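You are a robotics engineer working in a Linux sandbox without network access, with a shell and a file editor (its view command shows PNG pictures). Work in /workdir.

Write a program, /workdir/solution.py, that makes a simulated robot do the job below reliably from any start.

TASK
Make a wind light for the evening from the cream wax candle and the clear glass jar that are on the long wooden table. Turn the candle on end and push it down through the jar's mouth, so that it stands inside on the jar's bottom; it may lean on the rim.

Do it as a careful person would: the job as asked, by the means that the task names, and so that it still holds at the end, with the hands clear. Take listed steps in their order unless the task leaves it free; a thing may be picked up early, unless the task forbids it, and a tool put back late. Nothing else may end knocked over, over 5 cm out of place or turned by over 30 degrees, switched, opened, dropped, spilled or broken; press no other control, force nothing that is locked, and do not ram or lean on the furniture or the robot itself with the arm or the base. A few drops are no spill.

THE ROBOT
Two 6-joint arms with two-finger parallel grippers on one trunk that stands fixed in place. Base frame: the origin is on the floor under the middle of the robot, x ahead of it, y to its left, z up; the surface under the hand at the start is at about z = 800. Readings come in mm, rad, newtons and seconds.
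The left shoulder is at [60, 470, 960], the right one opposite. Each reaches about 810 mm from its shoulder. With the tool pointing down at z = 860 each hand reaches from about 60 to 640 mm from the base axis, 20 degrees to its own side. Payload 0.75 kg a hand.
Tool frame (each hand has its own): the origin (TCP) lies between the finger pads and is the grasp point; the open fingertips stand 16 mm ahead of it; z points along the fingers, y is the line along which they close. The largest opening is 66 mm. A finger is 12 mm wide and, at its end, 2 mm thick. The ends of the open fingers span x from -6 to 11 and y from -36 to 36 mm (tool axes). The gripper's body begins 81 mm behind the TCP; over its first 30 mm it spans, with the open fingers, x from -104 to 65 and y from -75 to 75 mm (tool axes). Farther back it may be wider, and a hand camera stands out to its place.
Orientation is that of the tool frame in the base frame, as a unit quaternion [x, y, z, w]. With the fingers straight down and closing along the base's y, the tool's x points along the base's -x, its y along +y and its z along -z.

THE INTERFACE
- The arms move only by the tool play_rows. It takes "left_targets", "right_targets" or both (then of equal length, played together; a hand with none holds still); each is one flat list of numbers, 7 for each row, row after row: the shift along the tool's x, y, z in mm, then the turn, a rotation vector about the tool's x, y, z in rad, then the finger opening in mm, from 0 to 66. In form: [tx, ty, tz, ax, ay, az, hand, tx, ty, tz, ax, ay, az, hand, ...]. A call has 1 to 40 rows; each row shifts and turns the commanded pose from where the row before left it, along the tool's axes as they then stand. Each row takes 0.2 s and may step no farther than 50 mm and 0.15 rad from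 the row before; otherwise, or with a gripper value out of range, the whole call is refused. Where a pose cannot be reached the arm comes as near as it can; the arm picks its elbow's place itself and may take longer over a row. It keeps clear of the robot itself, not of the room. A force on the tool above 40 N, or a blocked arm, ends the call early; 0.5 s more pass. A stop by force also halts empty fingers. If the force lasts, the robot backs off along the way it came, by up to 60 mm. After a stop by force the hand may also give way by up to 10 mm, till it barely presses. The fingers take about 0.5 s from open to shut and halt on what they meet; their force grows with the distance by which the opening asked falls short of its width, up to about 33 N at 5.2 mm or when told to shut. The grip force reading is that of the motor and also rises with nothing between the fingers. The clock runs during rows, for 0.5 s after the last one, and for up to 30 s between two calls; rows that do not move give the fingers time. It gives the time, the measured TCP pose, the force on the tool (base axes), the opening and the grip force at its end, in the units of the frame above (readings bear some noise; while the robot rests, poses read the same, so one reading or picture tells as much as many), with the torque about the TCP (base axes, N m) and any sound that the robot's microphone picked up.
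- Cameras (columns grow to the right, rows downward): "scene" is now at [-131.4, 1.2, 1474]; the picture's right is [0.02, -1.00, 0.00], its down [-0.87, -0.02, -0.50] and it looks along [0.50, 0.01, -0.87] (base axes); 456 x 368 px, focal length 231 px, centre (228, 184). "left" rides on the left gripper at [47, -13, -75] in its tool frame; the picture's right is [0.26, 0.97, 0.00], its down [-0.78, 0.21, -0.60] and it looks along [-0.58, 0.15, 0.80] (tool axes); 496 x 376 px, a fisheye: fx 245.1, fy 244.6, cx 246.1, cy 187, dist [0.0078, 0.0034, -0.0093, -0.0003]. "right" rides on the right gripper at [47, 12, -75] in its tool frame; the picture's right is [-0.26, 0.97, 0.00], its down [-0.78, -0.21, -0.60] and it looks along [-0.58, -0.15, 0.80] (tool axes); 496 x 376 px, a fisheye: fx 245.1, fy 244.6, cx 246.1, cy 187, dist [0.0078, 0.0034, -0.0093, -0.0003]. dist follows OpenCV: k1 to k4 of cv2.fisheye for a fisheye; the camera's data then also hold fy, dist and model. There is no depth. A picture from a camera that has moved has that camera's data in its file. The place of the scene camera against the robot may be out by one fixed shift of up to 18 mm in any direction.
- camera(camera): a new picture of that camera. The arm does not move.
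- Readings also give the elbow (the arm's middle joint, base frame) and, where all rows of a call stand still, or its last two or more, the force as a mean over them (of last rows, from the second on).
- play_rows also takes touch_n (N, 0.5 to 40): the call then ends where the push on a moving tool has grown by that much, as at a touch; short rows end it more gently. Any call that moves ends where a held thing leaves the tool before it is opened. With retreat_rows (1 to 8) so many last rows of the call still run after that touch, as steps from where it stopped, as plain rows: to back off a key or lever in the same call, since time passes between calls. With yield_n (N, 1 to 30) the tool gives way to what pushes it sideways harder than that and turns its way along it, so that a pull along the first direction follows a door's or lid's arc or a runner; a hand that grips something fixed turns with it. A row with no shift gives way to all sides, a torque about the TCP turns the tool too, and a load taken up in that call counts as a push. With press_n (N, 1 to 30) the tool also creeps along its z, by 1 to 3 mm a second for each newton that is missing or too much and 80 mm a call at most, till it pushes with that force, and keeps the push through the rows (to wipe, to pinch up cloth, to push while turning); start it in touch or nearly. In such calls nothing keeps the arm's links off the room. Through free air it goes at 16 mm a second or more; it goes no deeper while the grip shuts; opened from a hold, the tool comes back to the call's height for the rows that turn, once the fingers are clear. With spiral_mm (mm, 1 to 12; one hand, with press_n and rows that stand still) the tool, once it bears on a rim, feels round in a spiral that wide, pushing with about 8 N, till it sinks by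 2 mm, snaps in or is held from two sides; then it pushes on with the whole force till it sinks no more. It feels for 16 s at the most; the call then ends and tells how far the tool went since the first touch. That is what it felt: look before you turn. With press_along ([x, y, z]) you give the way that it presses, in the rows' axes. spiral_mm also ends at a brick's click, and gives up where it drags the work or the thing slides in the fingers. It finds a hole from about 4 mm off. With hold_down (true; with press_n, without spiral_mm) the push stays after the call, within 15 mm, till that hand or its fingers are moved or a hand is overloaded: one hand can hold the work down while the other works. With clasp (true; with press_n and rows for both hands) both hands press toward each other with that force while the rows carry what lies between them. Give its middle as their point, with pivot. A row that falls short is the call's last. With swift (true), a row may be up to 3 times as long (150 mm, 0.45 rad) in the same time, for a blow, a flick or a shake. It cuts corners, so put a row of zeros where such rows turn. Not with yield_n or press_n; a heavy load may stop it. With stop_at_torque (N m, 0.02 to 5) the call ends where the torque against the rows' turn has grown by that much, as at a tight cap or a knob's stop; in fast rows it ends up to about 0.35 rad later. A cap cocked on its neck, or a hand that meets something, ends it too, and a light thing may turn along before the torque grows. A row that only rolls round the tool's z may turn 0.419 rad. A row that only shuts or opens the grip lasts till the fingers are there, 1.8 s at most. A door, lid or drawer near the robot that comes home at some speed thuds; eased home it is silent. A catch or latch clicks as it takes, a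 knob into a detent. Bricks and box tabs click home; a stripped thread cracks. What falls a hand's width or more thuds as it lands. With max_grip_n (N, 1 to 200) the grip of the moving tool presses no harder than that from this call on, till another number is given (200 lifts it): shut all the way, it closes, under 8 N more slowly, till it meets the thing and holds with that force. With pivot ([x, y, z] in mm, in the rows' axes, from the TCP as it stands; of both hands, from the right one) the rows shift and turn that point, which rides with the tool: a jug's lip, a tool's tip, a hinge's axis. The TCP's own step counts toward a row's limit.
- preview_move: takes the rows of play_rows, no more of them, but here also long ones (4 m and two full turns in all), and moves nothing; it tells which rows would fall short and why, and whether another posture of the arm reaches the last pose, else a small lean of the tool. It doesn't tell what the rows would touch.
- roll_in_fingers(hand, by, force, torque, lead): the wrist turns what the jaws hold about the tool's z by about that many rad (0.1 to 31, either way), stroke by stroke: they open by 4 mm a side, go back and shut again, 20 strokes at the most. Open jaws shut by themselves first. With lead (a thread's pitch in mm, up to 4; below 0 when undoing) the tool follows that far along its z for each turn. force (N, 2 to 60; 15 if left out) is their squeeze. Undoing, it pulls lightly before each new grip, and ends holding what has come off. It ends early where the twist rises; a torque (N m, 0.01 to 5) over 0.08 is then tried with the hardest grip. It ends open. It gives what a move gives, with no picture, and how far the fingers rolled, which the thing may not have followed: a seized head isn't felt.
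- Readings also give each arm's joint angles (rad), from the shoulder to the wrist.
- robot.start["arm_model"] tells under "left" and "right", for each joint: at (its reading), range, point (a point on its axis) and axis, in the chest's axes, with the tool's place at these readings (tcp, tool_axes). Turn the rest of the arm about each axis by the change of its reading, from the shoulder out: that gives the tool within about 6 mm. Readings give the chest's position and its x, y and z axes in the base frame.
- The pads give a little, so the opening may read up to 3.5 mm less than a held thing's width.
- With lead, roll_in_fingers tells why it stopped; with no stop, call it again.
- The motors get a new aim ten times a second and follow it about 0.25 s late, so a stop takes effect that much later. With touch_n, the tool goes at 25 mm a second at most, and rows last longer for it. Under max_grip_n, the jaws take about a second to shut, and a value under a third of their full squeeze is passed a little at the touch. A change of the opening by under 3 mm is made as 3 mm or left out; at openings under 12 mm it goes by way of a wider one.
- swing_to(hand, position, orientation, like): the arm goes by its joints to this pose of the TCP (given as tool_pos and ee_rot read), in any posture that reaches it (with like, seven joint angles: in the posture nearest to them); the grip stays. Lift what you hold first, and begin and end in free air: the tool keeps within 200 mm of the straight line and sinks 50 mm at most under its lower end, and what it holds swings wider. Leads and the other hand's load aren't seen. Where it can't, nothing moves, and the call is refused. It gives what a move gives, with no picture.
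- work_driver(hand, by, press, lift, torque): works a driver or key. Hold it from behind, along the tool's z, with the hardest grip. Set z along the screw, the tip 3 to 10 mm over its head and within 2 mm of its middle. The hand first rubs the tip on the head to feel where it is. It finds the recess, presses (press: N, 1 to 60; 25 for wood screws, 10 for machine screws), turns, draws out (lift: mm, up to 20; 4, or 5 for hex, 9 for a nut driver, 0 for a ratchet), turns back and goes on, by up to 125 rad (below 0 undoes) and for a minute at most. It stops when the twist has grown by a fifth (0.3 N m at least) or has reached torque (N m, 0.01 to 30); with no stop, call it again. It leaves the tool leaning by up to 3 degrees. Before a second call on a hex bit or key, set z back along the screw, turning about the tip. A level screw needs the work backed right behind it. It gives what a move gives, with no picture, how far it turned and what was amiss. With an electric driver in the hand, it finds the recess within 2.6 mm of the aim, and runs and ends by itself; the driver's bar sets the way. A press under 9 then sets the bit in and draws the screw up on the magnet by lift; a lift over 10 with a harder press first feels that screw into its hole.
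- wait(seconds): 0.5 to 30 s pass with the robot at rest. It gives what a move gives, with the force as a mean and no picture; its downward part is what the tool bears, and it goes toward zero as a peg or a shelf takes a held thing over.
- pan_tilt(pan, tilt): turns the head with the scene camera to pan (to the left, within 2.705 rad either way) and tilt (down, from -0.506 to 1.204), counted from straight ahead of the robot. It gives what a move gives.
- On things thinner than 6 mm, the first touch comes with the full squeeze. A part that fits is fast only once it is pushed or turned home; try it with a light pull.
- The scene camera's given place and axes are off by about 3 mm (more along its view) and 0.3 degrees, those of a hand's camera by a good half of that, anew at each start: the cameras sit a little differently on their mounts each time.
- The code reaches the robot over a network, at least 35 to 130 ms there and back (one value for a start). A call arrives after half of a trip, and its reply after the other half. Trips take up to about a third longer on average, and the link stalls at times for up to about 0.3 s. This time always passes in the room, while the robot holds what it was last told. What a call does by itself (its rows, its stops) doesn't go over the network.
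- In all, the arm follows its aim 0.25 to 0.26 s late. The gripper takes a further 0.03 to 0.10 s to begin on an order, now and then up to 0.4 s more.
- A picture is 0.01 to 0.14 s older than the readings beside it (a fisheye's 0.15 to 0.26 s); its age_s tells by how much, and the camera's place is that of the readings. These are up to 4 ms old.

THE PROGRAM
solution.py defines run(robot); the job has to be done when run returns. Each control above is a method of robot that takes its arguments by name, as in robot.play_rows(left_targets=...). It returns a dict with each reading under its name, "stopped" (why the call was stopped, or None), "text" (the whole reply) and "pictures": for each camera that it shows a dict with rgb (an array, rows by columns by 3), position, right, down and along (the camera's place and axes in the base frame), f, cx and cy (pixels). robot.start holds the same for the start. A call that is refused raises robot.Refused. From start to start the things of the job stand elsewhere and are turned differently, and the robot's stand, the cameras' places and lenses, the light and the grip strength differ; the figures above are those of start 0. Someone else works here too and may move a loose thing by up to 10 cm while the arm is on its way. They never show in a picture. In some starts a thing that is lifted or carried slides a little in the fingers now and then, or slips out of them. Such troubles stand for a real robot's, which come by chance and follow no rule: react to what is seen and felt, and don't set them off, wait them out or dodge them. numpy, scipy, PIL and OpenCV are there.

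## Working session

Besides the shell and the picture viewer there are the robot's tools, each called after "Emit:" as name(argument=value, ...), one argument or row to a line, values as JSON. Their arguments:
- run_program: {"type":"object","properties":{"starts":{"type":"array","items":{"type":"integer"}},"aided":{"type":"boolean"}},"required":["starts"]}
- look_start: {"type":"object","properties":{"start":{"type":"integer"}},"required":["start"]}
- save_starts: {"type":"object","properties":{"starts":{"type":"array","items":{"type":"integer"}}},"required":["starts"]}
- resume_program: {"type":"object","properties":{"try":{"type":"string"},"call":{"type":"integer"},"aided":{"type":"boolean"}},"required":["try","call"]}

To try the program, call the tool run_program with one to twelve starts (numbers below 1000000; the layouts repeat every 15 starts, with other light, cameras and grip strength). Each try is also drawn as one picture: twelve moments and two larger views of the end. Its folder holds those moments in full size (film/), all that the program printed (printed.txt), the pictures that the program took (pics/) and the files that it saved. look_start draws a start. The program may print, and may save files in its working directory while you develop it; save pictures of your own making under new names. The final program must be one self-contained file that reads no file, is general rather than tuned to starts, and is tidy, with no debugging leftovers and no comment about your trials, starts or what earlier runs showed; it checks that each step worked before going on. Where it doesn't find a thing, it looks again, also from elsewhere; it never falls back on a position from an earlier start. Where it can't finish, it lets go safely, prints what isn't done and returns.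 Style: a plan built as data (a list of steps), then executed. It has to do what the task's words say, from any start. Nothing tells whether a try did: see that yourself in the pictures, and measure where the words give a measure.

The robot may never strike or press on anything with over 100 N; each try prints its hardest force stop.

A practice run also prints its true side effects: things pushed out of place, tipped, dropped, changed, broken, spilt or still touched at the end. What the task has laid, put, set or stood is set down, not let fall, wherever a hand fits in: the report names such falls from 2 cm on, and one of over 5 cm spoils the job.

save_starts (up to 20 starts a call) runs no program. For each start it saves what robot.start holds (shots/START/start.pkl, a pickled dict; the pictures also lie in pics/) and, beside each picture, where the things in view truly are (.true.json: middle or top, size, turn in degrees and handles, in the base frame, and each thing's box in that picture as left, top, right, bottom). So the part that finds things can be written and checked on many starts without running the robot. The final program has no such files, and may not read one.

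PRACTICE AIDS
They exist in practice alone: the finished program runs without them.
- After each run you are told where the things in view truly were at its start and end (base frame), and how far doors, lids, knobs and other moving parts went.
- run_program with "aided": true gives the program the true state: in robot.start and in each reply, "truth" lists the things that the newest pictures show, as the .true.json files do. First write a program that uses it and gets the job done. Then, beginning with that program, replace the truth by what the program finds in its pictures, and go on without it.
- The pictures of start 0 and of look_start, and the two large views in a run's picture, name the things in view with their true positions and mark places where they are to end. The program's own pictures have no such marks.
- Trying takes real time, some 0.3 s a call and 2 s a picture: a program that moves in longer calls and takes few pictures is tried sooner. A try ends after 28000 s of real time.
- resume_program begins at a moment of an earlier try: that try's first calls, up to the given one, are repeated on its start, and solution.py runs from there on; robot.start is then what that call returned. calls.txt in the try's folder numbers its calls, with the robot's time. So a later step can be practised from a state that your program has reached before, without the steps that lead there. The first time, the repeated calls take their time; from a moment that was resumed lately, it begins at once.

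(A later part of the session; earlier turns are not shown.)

View /workdir/pics/m4.png

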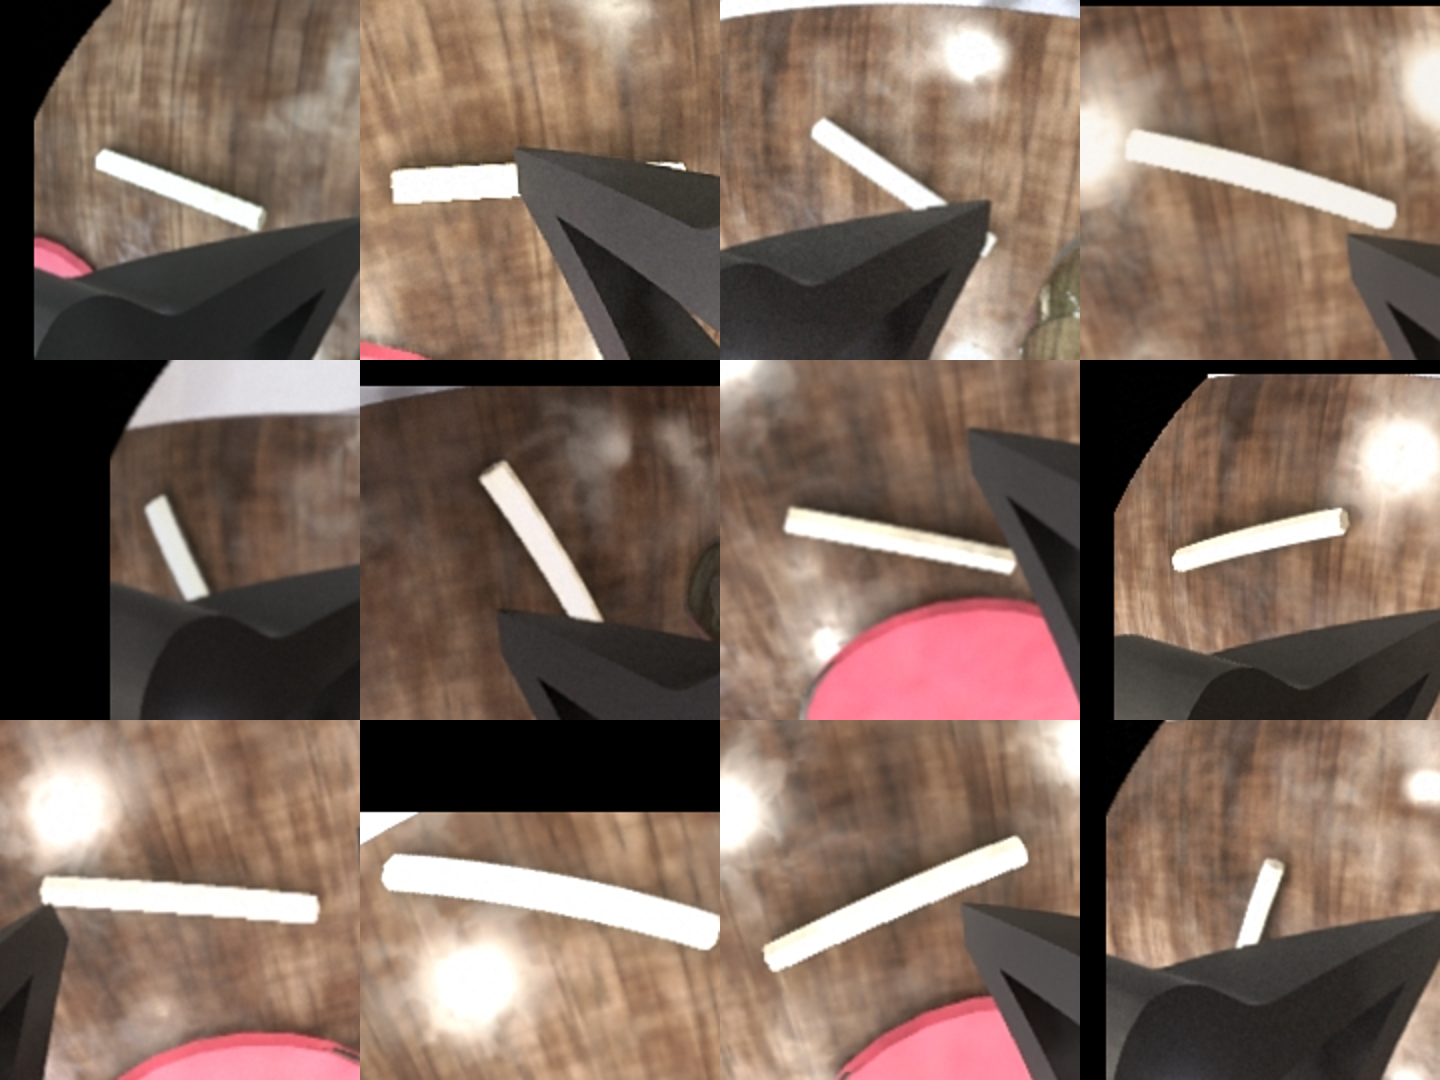

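View /workdir/pics/m5.png

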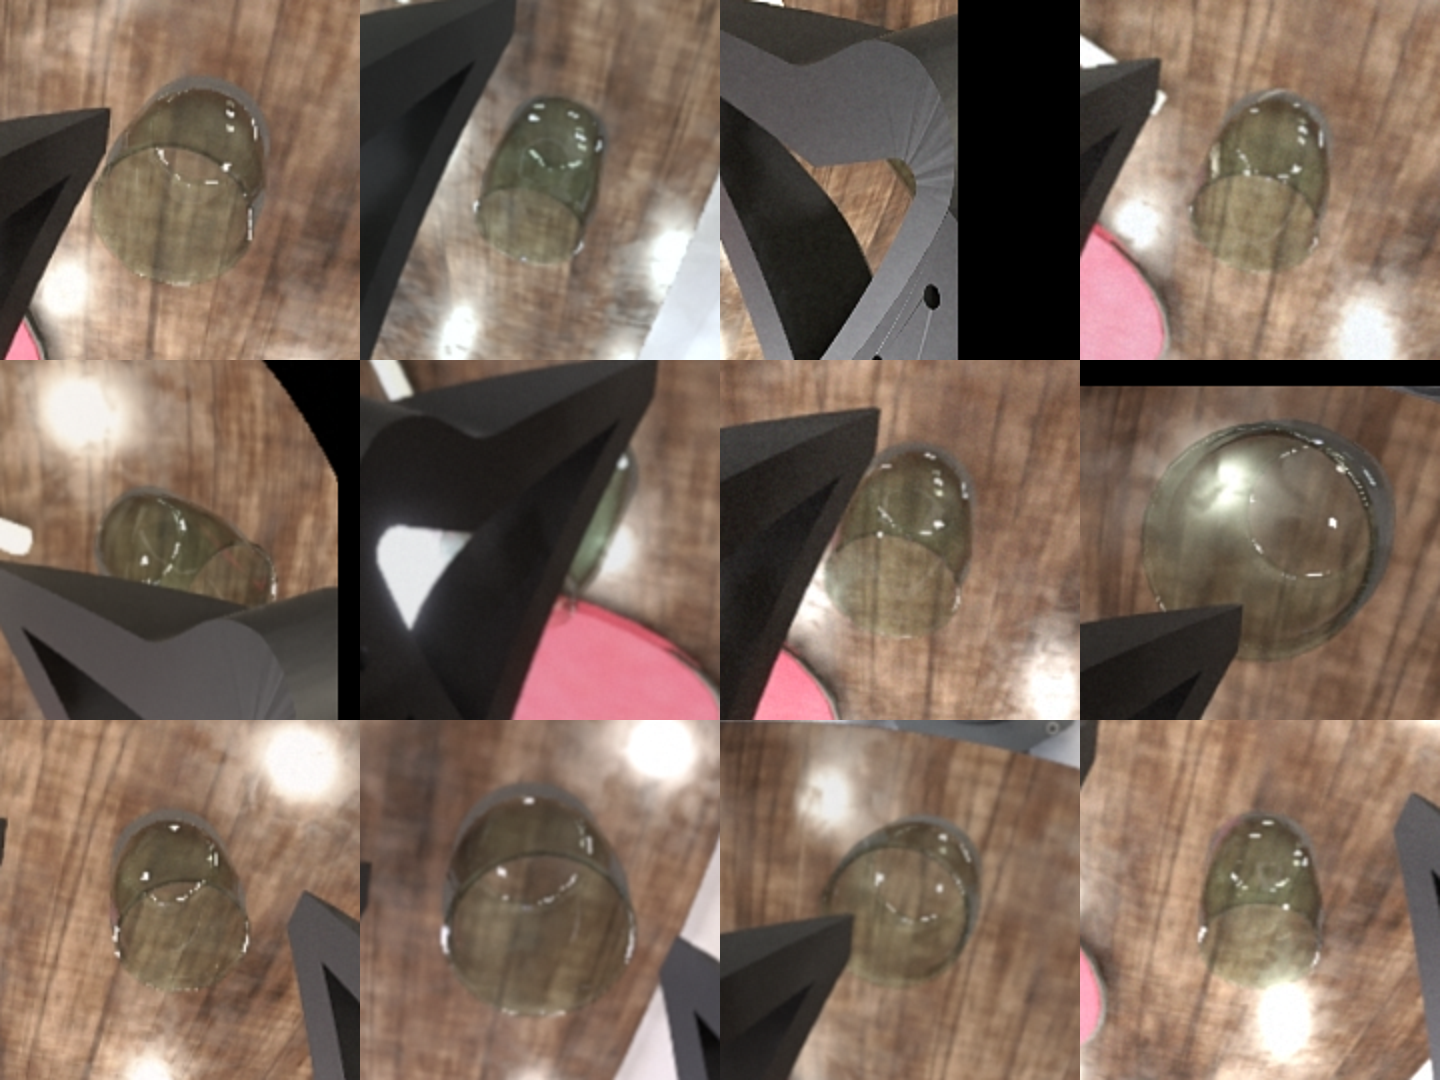

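```bash
mkdir -p /workdir/dev; cd /workdir; cat > dev/kin.py <<'EOF'
import numpy as np
from scipy.spatial.transform import Rotation

UP = np.array([0.0, 0.0, 1.0])

def unit(v):
    return np.asarray(v, float) / np.linalg.norm(v)

def turn(axis, angle):
    return Rotation.from_rotvec(np.asarray(axis, float) * angle).as_matrix()

def wrap(a):
    return (a + np.pi) % (2 * np.pi) - np.pi

class Arm:
    """Kinematics of one arm: base yaw, two pitch links and a spherical wrist."""
    def __init__(self, model, chest):
        self.at = np.array(model['at']); self.range = np.array(model['range'])
        self.points = np.array(model['point']) + chest
        self.axes = np.array(model['axis'], float)
        self.tcp = np.array(model['tcp']) + chest
        self.rot = Rotation.from_matrix(np.array(model['tool_axes']).T).as_matrix()
        self.shoulder, elbow, wrist = self.points[1], self.points[3], self.points[5]
        self.upper = np.linalg.norm(elbow - self.shoulder)
        self.fore = np.linalg.norm(wrist - elbow)
        self.hand = np.linalg.norm(self.tcp - wrist)
        out = np.cross(self.axes[1], UP)
        self.az0 = np.arctan2(out[1], out[0])
        self.up0 = np.arctan2((elbow - self.shoulder) @ out, (elbow - self.shoulder)[2])
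        self.fo0 = np.arctan2((wrist - elbow) @ out, (wrist - elbow)[2])
        self.s1 = np.sign(self.axes[0][2])
        self.s4 = np.sign(self.axes[4] @ (wrist - elbow))
        self.s6 = np.sign(self.axes[6] @ self.rot[:, 2])

    def forward(self, q):
        p, R = self.tcp, self.rot
        for i in (6, 5, 4, 3, 1, 0):
            T = turn(unit(self.axes[i]), q[i] - self.at[i])
            p, R = self.points[i] + T @ (p - self.points[i]), T @ R
        return p, R

    def inverse(self, p, R):
        v = p - self.hand * R[:, 2] - self.shoulder
        d = np.linalg.norm(v)
        if not abs(self.upper - self.fore) < d < self.upper + self.fore:
            return []
        az = np.arctan2(v[1], v[0]); lean = np.arccos(v[2] / d)
        up = lean - np.arccos((self.upper**2 + d*d - self.fore**2) / (2*self.upper*d))
        fo = lean + np.arccos((self.fore**2 + d*d - self.upper**2) / (2*self.fore*d))
        q0 = self.at[0] + self.s1 * wrap(az - self.az0)
        q1 = self.at[1] + up - self.up0
        q3 = self.at[3] + (fo - up) - (self.fo0 - self.up0)
        W = (turn(UP, az) @ turn([0, 1, 0], fo)).T @ R
        a = np.arctan2(W[1, 2], W[0, 2]); b = np.arccos(np.clip(W[2, 2], -1, 1)); c = np.arctan2(W[2, 1], -W[2, 0])
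        out = []
        for a_, b_, c_ in ((a, b, c), (a + np.pi, -b, c + np.pi)):
            q = np.array([q0, q1, 0, q3, wrap(self.s4 * a_), b_, wrap(self.s6 * c_)])
            if np.all(q >= self.range[:, 0]) and np.all(q <= self.range[:, 1]):
                out.append(q)
        return out
EOF
python3 -c "
import sys; sys.path.insert(0,'dev')
from kin import *
import pickle
np.set_printoptions(precision=3,suppress=True)
s=pickle.load(open('shots/0/start.pkl','rb'))
for h in ('left','right'):
    A=Arm(s['arm_model'][h],np.array(s['chest position']))
    print(A.upper,A.fore,A.hand,A.s1,A.s4,A.s6)
    for i in (1,5,9):
        t=pickle.load(open(f'shots/{i}/start.pkl','rb'))
        q=np.array(t[h+'_joint angles']); p,R=A.forward(q)
        print(p,t[h+'_tool_pos'],q,A.inverse(p,R))
    q=np.array([.3,.2,0,1.5,.7,-.6,1.0]); print(A.inverse(*A.forward(q)))
"
```

```text
305.86554235480656 299.94697864789373 199.71775083852717 -1.0 -1.0 -1.0
[ 347.94   317.321 1063.053] [347.9, 317.4, 1063.0] [ 0.489 -0.105  0.     1.682 -0.002  1.574  0.487] [array([ 0.489, -0.105,  0.   ,  1.682, -0.002,  1.573,  0.488])]
[352.43   23.818 988.851] [353.0, 24.3, 989.9] [0.99  0.702 0.    0.742 0.002 1.714 0.988] [array([0.99 , 0.701, 0.   , 0.743, 0.001, 1.713, 0.989])]
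[ 277.581   82.877 1078.363] [278.1, 82.7, 1078.1] [1.058 0.321 0.    1.075 0.002 1.758 1.056] [array([1.058, 0.321, 0.   , 1.075, 0.001, 1.758, 1.057])]
[array([ 0.3  ,  0.2  ,  0.   ,  1.5  , -2.44 ,  0.601, -2.142]), array([ 0.3  ,  0.2  ,  0.   ,  1.5  ,  0.701, -0.601,  1.   ])]
305.8342524963482 300.0684755185056 199.7154475747933 1.0 1.0 1.0
[352.783 -27.768 990.291] [352.8, -27.8, 990.0] [0.986 0.681 0.    0.775 0.    1.7   0.983] [array([ 0.986,  0.681,  0.   ,  0.775, -0.001,  1.699,  0.984])]
[ 389.079 -427.535 1071.641] [389.2, -427.8, 1071.6] [ 0.127 -0.084  0.     1.63   0.002  1.607  0.124] [array([ 0.127, -0.084,  0.   ,  1.631,  0.002,  1.606,  0.125])]
[ 372.899 -189.934 1027.654] [373.0, -189.6, 1028.0] [ 0.731  0.218  0.     1.395 -0.002  1.543  0.728] [array([ 0.731,  0.218,  0.   ,  1.395, -0.002,  1.542,  0.729])]
[array([ 0.3  ,  0.2  ,  0.   ,  1.5  , -2.44 ,  0.601, -2.142]), array([ 0.3  ,  0.2  ,  0.   ,  1.5  ,  0.702, -0.601,  0.999])]
```

```bash
cd /workdir; cat > dev/probe_common.py <<'EOF'
import pickle
np.set_printoptions(precision=2, suppress=True, linewidth=200)
LOG = []
class P:
    def __init__(s, robot):
        s.r = robot; s.last = robot.start
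        s.arms = {h: Arm(robot.start['arm_model'][h], np.array(robot.start['chest position'])) for h in ('left', 'right')}
        s.cmd = {h: s.pose(h) for h in s.arms}
        s.open = {h: 66.0 for h in s.arms}
        LOG.append(('start', robot.start))
    def pose(s, h):
        return np.array(s.last[h + '_tool_pos']), Rotation.from_quat(s.last[h + '_ee_rot']).as_matrix()
    def note(s, tag, rep, h=None):
        s.last = {**s.last, **rep}
        LOG.append((tag, rep))
        if h:
            p, R = s.pose(h); cp, cR = s.cmd[h]
            print(tag, 't', rep['clock'], 'p', p, 'err', p - cp, 'rot', np.degrees(Rotation.from_matrix(R @ cR.T).as_rotvec()), 'F', rep[h + '_force'], 'w', rep[h + '_grip_width'], rep[h + '_grip_force'], 'q', np.array(rep[h + '_joint angles']), 'stop', rep['stopped'], list(rep.get('pictures', {})))
        return rep
    def move(s, h, p, R=None, opening=None, step=30, tag='move', rest=0, **kw):
        cp, cR = s.cmd[h]
        R = cR if R is None else R
        if opening is not None: s.open[h] = opening
        rv = Rotation.from_matrix(cR.T @ R).as_rotvec()
        n = int(max(1, np.ceil(np.linalg.norm(p - cp) / step), np.ceil(np.linalg.norm(rv) / 0.12)))
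        rows = []
        for i in range(n):
            Ri = cR @ Rotation.from_rotvec(rv * i / n).as_matrix()
            rows += [*(Ri.T @ (p - cp) / n), *(rv / n), s.open[h]]
        rows += [0, 0, 0, 0, 0, 0, s.open[h]] * rest
        rep = s.r.play_rows(**{h + '_targets': [float(x) for x in rows]}, **kw)
        s.cmd[h] = (np.array(p, float), R)
        return s.note(tag, rep, h)
    def swing(s, h, p, R, tag='swing'):
        q = np.array(s.last[h + '_joint angles'])
        sols = s.arms[h].inverse(np.array(p, float), R)
        like = min(sols, key=lambda x: np.abs(x - q).sum())
        print('like', like)
        rep = s.r.swing_to(hand=h, position=[float(x) for x in p], orientation=[float(x) for x in Rotation.from_matrix(R).as_quat()], like=[float(x) for x in like])
        s.cmd[h] = (np.array(p, float), R)
        return s.note(tag, rep, h)
    def cam(s, c, tag):
        return s.note(tag + '_' + c, s.r.camera(camera=c))
    def thing(s, name):
        for tag, rep in LOG[::-1]:
            for t in rep.get('truth', []) or []:
                if t['name'] == name: return t
def frame(z, x):
    z = unit(z); x = unit(x - (x @ z) * z)
    return np.column_stack([x, np.cross(z, x), z])
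def run(robot):
    try:
        main(P(robot))
    finally:
        pickle.dump(LOG, open('log.pkl', 'wb'))
EOF
cat > dev/probe1.py <<'EOF'
def main(s):
    print(s.last['truth'])
    h = 'right'
    for i in range(2):
        rep = s.move(h, s.cmd[h][0], tag='zero')
    print(rep['text'])
    for g, sg in (('left', 1), ('right', -1)):
        p, R = s.cmd[g]
        s.move(g, np.array([p[0], p[1], 1100.]), tag='up')
        s.move(g, np.array([330, sg * 430, 1100.]), tag='park')
    rep = s.note('pt', s.r.pan_tilt(pan=0.0, tilt=0.95)); print(rep['text'], list(rep.get('pictures', {})))
    rep = s.cam('scene', 'survey'); print(rep['text'])
    c = s.thing('wax candle'); j = np.array(s.thing('preserving jar')['centre'])
    C = np.array(c['centre']); d = np.array([np.cos(np.radians(c['yaw'])), np.sin(np.radians(c['yaw'])), 0])
    if d @ (C - s.arms[h].shoulder) < 0: d = -d
    a = np.radians(20)
    R = frame(-UP * np.cos(a) + d * np.sin(a), -d)
    G = C - d * 58
    s.swing(h, G + UP * 200, R)
    s.cam(h, 'hov200')
    s.move(h, G + UP * 120); s.cam(h, 'hov120'); s.cam('scene', 'hov120')
    s.move(h, G + UP * 55); s.cam(h, 'hov55')
    s.move(h, G + UP * 35, opening=50); s.cam(h, 'hov35')
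    rep = s.move(h, G - UP * 5, step=3, touch_n=5, tag='touch'); print(rep['text'])
    s.cmd[h] = s.pose(h)
    s.move(h, s.cmd[h][0], tag='zero', rest=2); s.cam(h, 'down')
    s.move(h, s.cmd[h][0] + UP * 2, tag='up2')
    rep = s.move(h, s.cmd[h][0], opening=0, tag='shut'); print(rep['text']); s.cam(h, 'shut')
    s.move(h, s.cmd[h][0] + UP * 60, step=15, tag='lift'); s.cam(h, 'lift')
    s.move(h, s.cmd[h][0] + UP * 200, step=30, tag='lift2'); s.cam(h, 'lift2')
    hd = unit((j - s.arms[h].shoulder) * [1, 1, 0]); hd = turn(UP, 0.5) @ hd
    R2 = frame(hd * np.cos(a) - UP * np.sin(a), UP)
    top = np.array([j[0], j[1], 916 + 148 + 40])
    rep = s.swing(h, top, R2); print(rep['text'])
    # watcher
    w = 'left'
    look = np.array([j[0], j[1], 900.]); eye = unit(np.array([0.1, 1, 0])); 
    zt = -UP * np.cos(0.35) - eye * np.sin(0.35)
    s.swing(w, look + eye * 230 + UP * 130, frame(zt, eye))
    for cam in ('scene', 'left', 'right'): s.cam(cam, 'above')
    for k in range(3): print(s.thing('wax candle'))
    c = s.thing('wax candle')
    off = (j - np.array(c['centre'])) * [1, 1, 0]
    s.move(h, s.cmd[h][0] + off, tag='align')
    s.move(h, s.cmd[h][0] - UP * 70, step=10, tag='enter')
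    for cam in ('scene', 'left', 'right'): s.cam(cam, 'in')
    print(s.thing('wax candle'))
    rep = s.move(h, s.cmd[h][0] - UP * 95, step=4, touch_n=5, tag='bottom'); print(rep['text'])
    s.cmd[h] = s.pose(h)
    for cam in ('scene', 'left', 'right'): s.cam(cam, 'bottom')
    print(s.thing('wax candle'))
    s.move(h, s.cmd[h][0], opening=66, tag='open', rest=3)
    s.move(h, s.cmd[h][0] - R2[:, 2] * 90, step=15, tag='back')
    for cam in ('scene', 'left', 'right'): s.cam(cam, 'end')
    print(s.thing('wax candle'))
EOF
cat dev/kin.py dev/probe_common.py dev/probe1.py > solution.py
```

```text
(no output)
```

Emit:
run_program(
  starts=[0],
  aided=true,
)

```text
start 0: the program crashed; ended at 24 s after 28 calls; force stops 0; side effects: candle is still touched; picture: runs/002_start0/film.png
truly, at the start (base frame, mm): wax candle middle [295.0, -161.0, 809.0], turned 92.0 degrees; jar top [414.0, 71.0, 806.0], turned 177.0 degrees; preserving jar middle [414.0, 71.0, 858.0], turned 177.0 degrees; quilted pot pad middle [690.0, -215.0, 807.0]
truly, at the end (base frame, mm): wax candle middle [295.0, -157.0, 1063.0], turned 91.0 degrees; jar top [414.0, 71.0, 806.0], turned 177.0 degrees; preserving jar middle [414.0, 71.0, 858.0], turned 177.0 degrees
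   2.28  0.58  0.54 -1.44] stop None []
up2 t 19.6 p [ 296.8 -219.5  818.2] err [-0.1 -0.5 -2.1] rot [-0.24  0.08  0.02] F [-1.0, -1.4, -4.1] w 49.8 0.1 q [ 0.65  0.2   0.    2.28  0.57  0.54 -1.43] stop None []
shut t 20.6 p [ 296.4 -219.4  818.2] err [-0.5 -0.4 -2.1] rot [-0.41  0.06  0.1 ] F [3.9, 3.4, 0.1] w 18.6 33.1 q [ 0.65  0.2   0.    2.28  0.57  0.54 -1.43] stop None []
clock: 20.6
left_tool_pos: [331.2, 431.1, 1096.1]
left_ee_rot: [0.0, 1.0, -0.002, -0.009]
left_force: [3.0, -0.2, 2.8]
left_mean force: [2.13, 0.3, 2.08]
left_torque: [-0.04, 0.29, -0.01]
left_grip_width: 65.9
left_grip_force: 0.2
left_joint angles: [0.138, -0.265, 0.0, 1.731, 0.005, 1.691, 0.138]
left_elbow: [38.9, 472.9, 1265.0]
right_tool_pos: [296.4, -219.4, 818.2]
right_ee_rot: [0.709, -0.685, -0.125, -0.115]
right_force: [3.9, 3.4, 0.1]
right_mean force: [1.77, 0.64, -1.61]
right_torque: [-0.11, 0.22, 0.16]
right_grip_width: 18.6
right_grip_force: 33.1
right_joint angles: [0.653, 0.199, 0.0, 2.278, 0.569, 0.541, -1.426]
right_elbow: [153.2, -398.9, 1242.1]
right joints allow a turn about the tool's z of: [4.363, -1.571]
chest position: [-0.0, 0.0, 960.0]
chest axes: [[1.0, 0.0, 0.0], [0.0, 1.0, 0.0], [0.0, 0.0, 1.0]]
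head pan, tilt: [0.0, 0.948]
lift t 22.0 p [ 292.8 -221.8  871.3] err [-4.1 -2.8 -9. ] rot [-0.99  0.96  0.09] F [-1.1, -0.5, -10.4] w 18.6 33.4 q [ 0.65  0.05  0.    2.23  0.43  0.72 -1.26] stop None []
lift2 t 24.1 p [ 296.9 -217.4 1069.8] err [  0.    1.6 -10.5] rot [-1.    0.81 -0.02] F [1.3, -0.5, -9.7] w 18.6 32.9 q [ 0.66 -0.17  0.    1.77  0.28  1.37 -0.98] stop None []
like [0.81 0.48 0.   1.18 1.13 0.71 1.85]
Traceback (most recent call last):
  File "solution.py", line 113, in run
    main(P(robot))
    ~~~~^^^^^^^^^^
  File "solution.py", line 149, in main
    rep = s.swing(h, top, R2); print(rep['text'])
  File "solution.py", line 99, in swing
    rep = s.r.swing_to(hand=h, position=[float(x) for x in p], orientation=[float(x) for x in Rotation.from_matrix(R).as_quat()], like=[float(x) for x in like])
Refused: it found no way there; nothing moved
```

```bash
cd /workdir; ls runs/002_start0 runs/002_start0/pics | head -70; grep -v -E '^(left_|right_|chest|head|clock)' runs/002_start0/printed.txt | cut -c1-330 | head -40; cat runs/002_start0/calls.txt | cut -c1-150 | head -8
```

```text
runs/002_start0:
calls.txt
film
film.png
log.pkl
pics
printed.txt
solution.py

runs/002_start0/pics:
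000_left.json
000_left.png
000_right.json
000_right.png
000_scene.json
000_scene.png
009_scene.json
009_scene.png
011_right.json
011_right.png
013_right.json
013_right.png
014_scene.json
014_scene.png
016_right.json
016_right.png
018_right.json
018_right.png
022_right.json
022_right.png
025_right.json
025_right.png
027_right.json
027_right.png
030_right.json
030_right.png
[{'name': 'wax candle', 'centre': [295.0, -161.0, 809.0], 'size': [180.0, 20.0, 17.0], 'yaw': 92.0, 'tilt': 0, 'foot_top_z': [800.0, 817.0]}, {'name': 'jar', 'top': [414.0, 71.0, 806.0], 'size': [57.0, 57.0], 'yaw': 177.0}, {'name': 'preserving jar', 'centre': [414.0, 71.0, 858.0], 'size': [88.0, 88.0, 116.0], 'yaw': 177.0, 'til
zero t 0.8 p [ 355.2 -222.  1046.2] err [ 0.2 -0.5  0. ] rot [-0.11 -0.11  0.  ] F [0.8, -0.1, 0.4] w 65.9 0.0 q [ 0.7   0.1   0.    1.5  -0.    1.56  0.69] stop None []
zero t 1.5 p [ 355.2 -222.  1046.2] err [ 0.2 -0.5  0. ] rot [-0.11 -0.11  0.  ] F [0.8, -0.7, -0.4] w 65.9 0.3 q [ 0.7   0.1   0.    1.5  -0.    1.56  0.69] stop None []
right joints allow a turn about the tool's z of: [2.269, -3.665]
up t 2.7 p [ 337.2  106.5 1103.7] err [-1.2  1.   3.7] rot [-0.46 -0.46 -0.12] F [-12.7, 16.5, -12.6] w 65.9 0.1 q [ 0.92  0.4   0.    0.87 -0.    1.88  0.92] stop None []
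park t 5.5 p [ 332.2  429.3 1096.6] err [ 2.2 -0.7 -3.4] rot [-0.8   0.69 -0.22] F [12.1, -2.1, 6.8] w 65.9 0.1 q [ 0.14 -0.26  0.    1.73  0.01  1.69  0.14] stop None []
up t 6.5 p [ 353.5 -223.7 1099.4] err [-1.5 -2.2 -0.6] rot [-0.   -0.12 -0.11] F [-11.4, -7.9, -9.2] w 65.9 0.0 q [ 0.7   0.1   0.    1.32 -0.    1.74  0.69] stop None []
park t 8.4 p [ 334.5 -428.6 1099.5] err [ 4.5  1.4 -0.5] rot [0.46 0.23 0.11] F [12.4, 2.6, 5.8] w 65.9 0.0 q [ 0.15 -0.26  0.    1.71  0.    1.7   0.14] stop None []
taken
like [ 0.65 -0.17  0.    1.97  0.31  1.15 -1.05]
swing t 11.3 p [ 297.9 -221.1 1009.2] err [ 0.88 -2.14  0.2 ] rot [-0.29  0.21 -0.4 ] F [1.7, -0.4, 6.4] w 65.9 0.1 q [ 0.65 -0.17  0.    1.97  0.3   1.16 -1.05] stop None []
move t 12.5 p [ 297.1 -219.8  931. ] err [ 0.08 -0.84  2.  ] rot [-0.37  0.1  -0.25] F [3.7, 0.0, 7.0] w 65.9 0.0 q [ 0.65 -0.07  0.    2.14  0.36  0.9  -1.15] stop None []
move t 13.8 p [ 296.6 -219.5  865.3] err [-0.42 -0.54  1.3 ] rot [-0.21  0.07 -0.09] F [2.7, 0.5, 7.1] w 65.9 0.0 q [ 0.65  0.07  0.    2.24  0.46  0.68 -1.29] stop None []
move t 14.7 p [ 296.1 -219.3  844.6] err [-0.92 -0.34  0.6 ] rot [-0.29  0.23  0.43] F [2.5, 2.7, 7.0] w 50.0 0.1 q [ 0.65  0.12  0.    2.26  0.5   0.62 -1.35] stop None []
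touch t 17.6 p [ 296.9 -219.   818.3] err [-0.12 -0.04 14.3 ] rot [-0.06  0.39 -0.04] F [-5.3, -1.6, -1.7] w 49.8 0.1 q [ 0.65  0.2   0.    2.28  0.58  0.54 -1.44] stop stopped in row 11 (right hand): the force on the tool changed by as much as was asked; the commanded pose now lies on the row's line, as far along as the tool go
right joints allow a turn about the tool's z of: [4.363, -1.571]
stopped in row 11 (right hand): the force on the tool changed by as much as was asked; the commanded pose now lies on the row's line, as far along as the tool got
zero t 18.8 p [ 297.  -219.1  818.3] err [ 0.1 -0.1  0. ] rot [-0.16 -0.03  0.16] F [-4.0, -2.4, -1.0] w 50.0 0.4 q [ 0.65  0.2   0.    2.28  0.58  0.54 -1.44] stop None []
up2 t 19.6 p [ 296.8 -219.5  818.2] err [-0.1 -0.5 -2.1] rot [-0.24  0.08  0.02] F [-1.0, -1.4, -4.1] w 49.8 0.1 q [ 0.65  0.2   0.    2.28  0.57  0.54 -1.43] stop None []
shut t 20.6 p [ 296.4 -219.4  818.2] err [-0.5 -0.4 -2.1] rot [-0.41  0.06  0.1 ] F [3.9, 3.4, 0.1] w 18.6 33.1 q [ 0.65  0.2   0.    2.28  0.57  0.54 -1.43] stop None []
right joints allow a turn about the tool's z of: [4.363, -1.571]
lift t 22.0 p [ 292.8 -221.8  871.3] err [-4.1 -2.8 -9. ] rot [-0.99  0.96  0.09] F [-1.1, -0.5, -10.4] w 18.6 33.4 q [ 0.65  0.05  0.    2.23  0.43  0.72 -1.26] stop None []
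lift2 t 24.1 p [ 296.9 -217.4 1069.8] err [  0.    1.6 -10.5] rot [-1.    0.81 -0.02] F [1.3, -0.5, -9.7] w 18.6 32.9 q [ 0.66 -0.17  0.    1.77  0.28  1.37 -0.98] stop None []
like [0.81 0.48 0.   1.18 1.13 0.71 1.85]
Traceback (most recent call last):
  File "solution.py", line 113, in run
    main(P(robot))
    ~~~~^^^^^^^^^^
  File "solution.py", line 149, in main
    rep = s.swing(h, top, R2); print(rep['text'])
  File "solution.py", line 99, in swing
    rep = s.r.swing_to(hand=h, position=[float(x) for x in p], orientation=[float(x) for x in Rotation.from_matrix(R).as_quat()], like=[float(x) for x in like])
1 0.8 s play_rows
2 1.5 s play_rows
3 2.7 s play_rows
4 5.5 s play_rows
5 6.5 s play_rows
6 8.4 s play_rows
7 9.6 s pan_tilt
8 9.6 s camera
```

View /workdir/runs/002_start0/film.png

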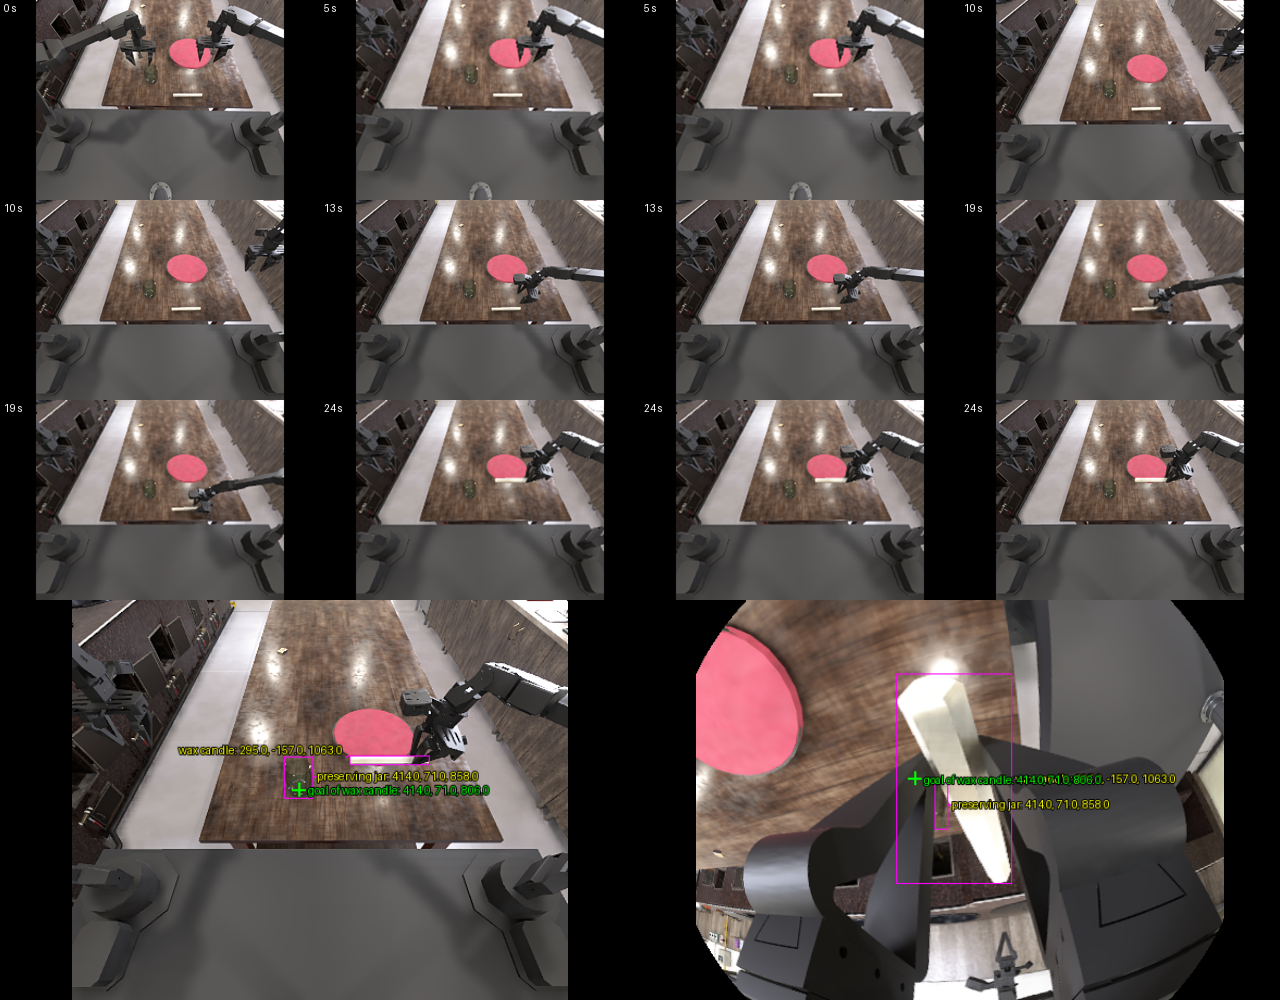

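```bash
cd /workdir; cat > dev/mont.py <<'EOF'
import sys, numpy as np
from PIL import Image, ImageDraw
out, cols = sys.argv[1], int(sys.argv[2])
ims = [Image.open(f).convert('RGB') for f in sys.argv[3:]]
W, H = max(i.width for i in ims), max(i.height for i in ims)
M = Image.new('RGB', (W * cols, H * -(-len(ims) // cols)))
for k, (i, f) in enumerate(zip(ims, sys.argv[3:])):
    ImageDraw.Draw(i).text((2, 2), f.split('/')[-1], fill=(0, 255, 255))
    M.paste(i, (W * (k % cols), H * (k // cols)))
M.save(out)
EOF
P=runs/002_start0/pics; python3 dev/mont.py pics/a.png 3 $P/011_right.png $P/013_right.png $P/016_right.png $P/018_right.png $P/022_right.png $P/025_right.png
```

```text
(no output)
```

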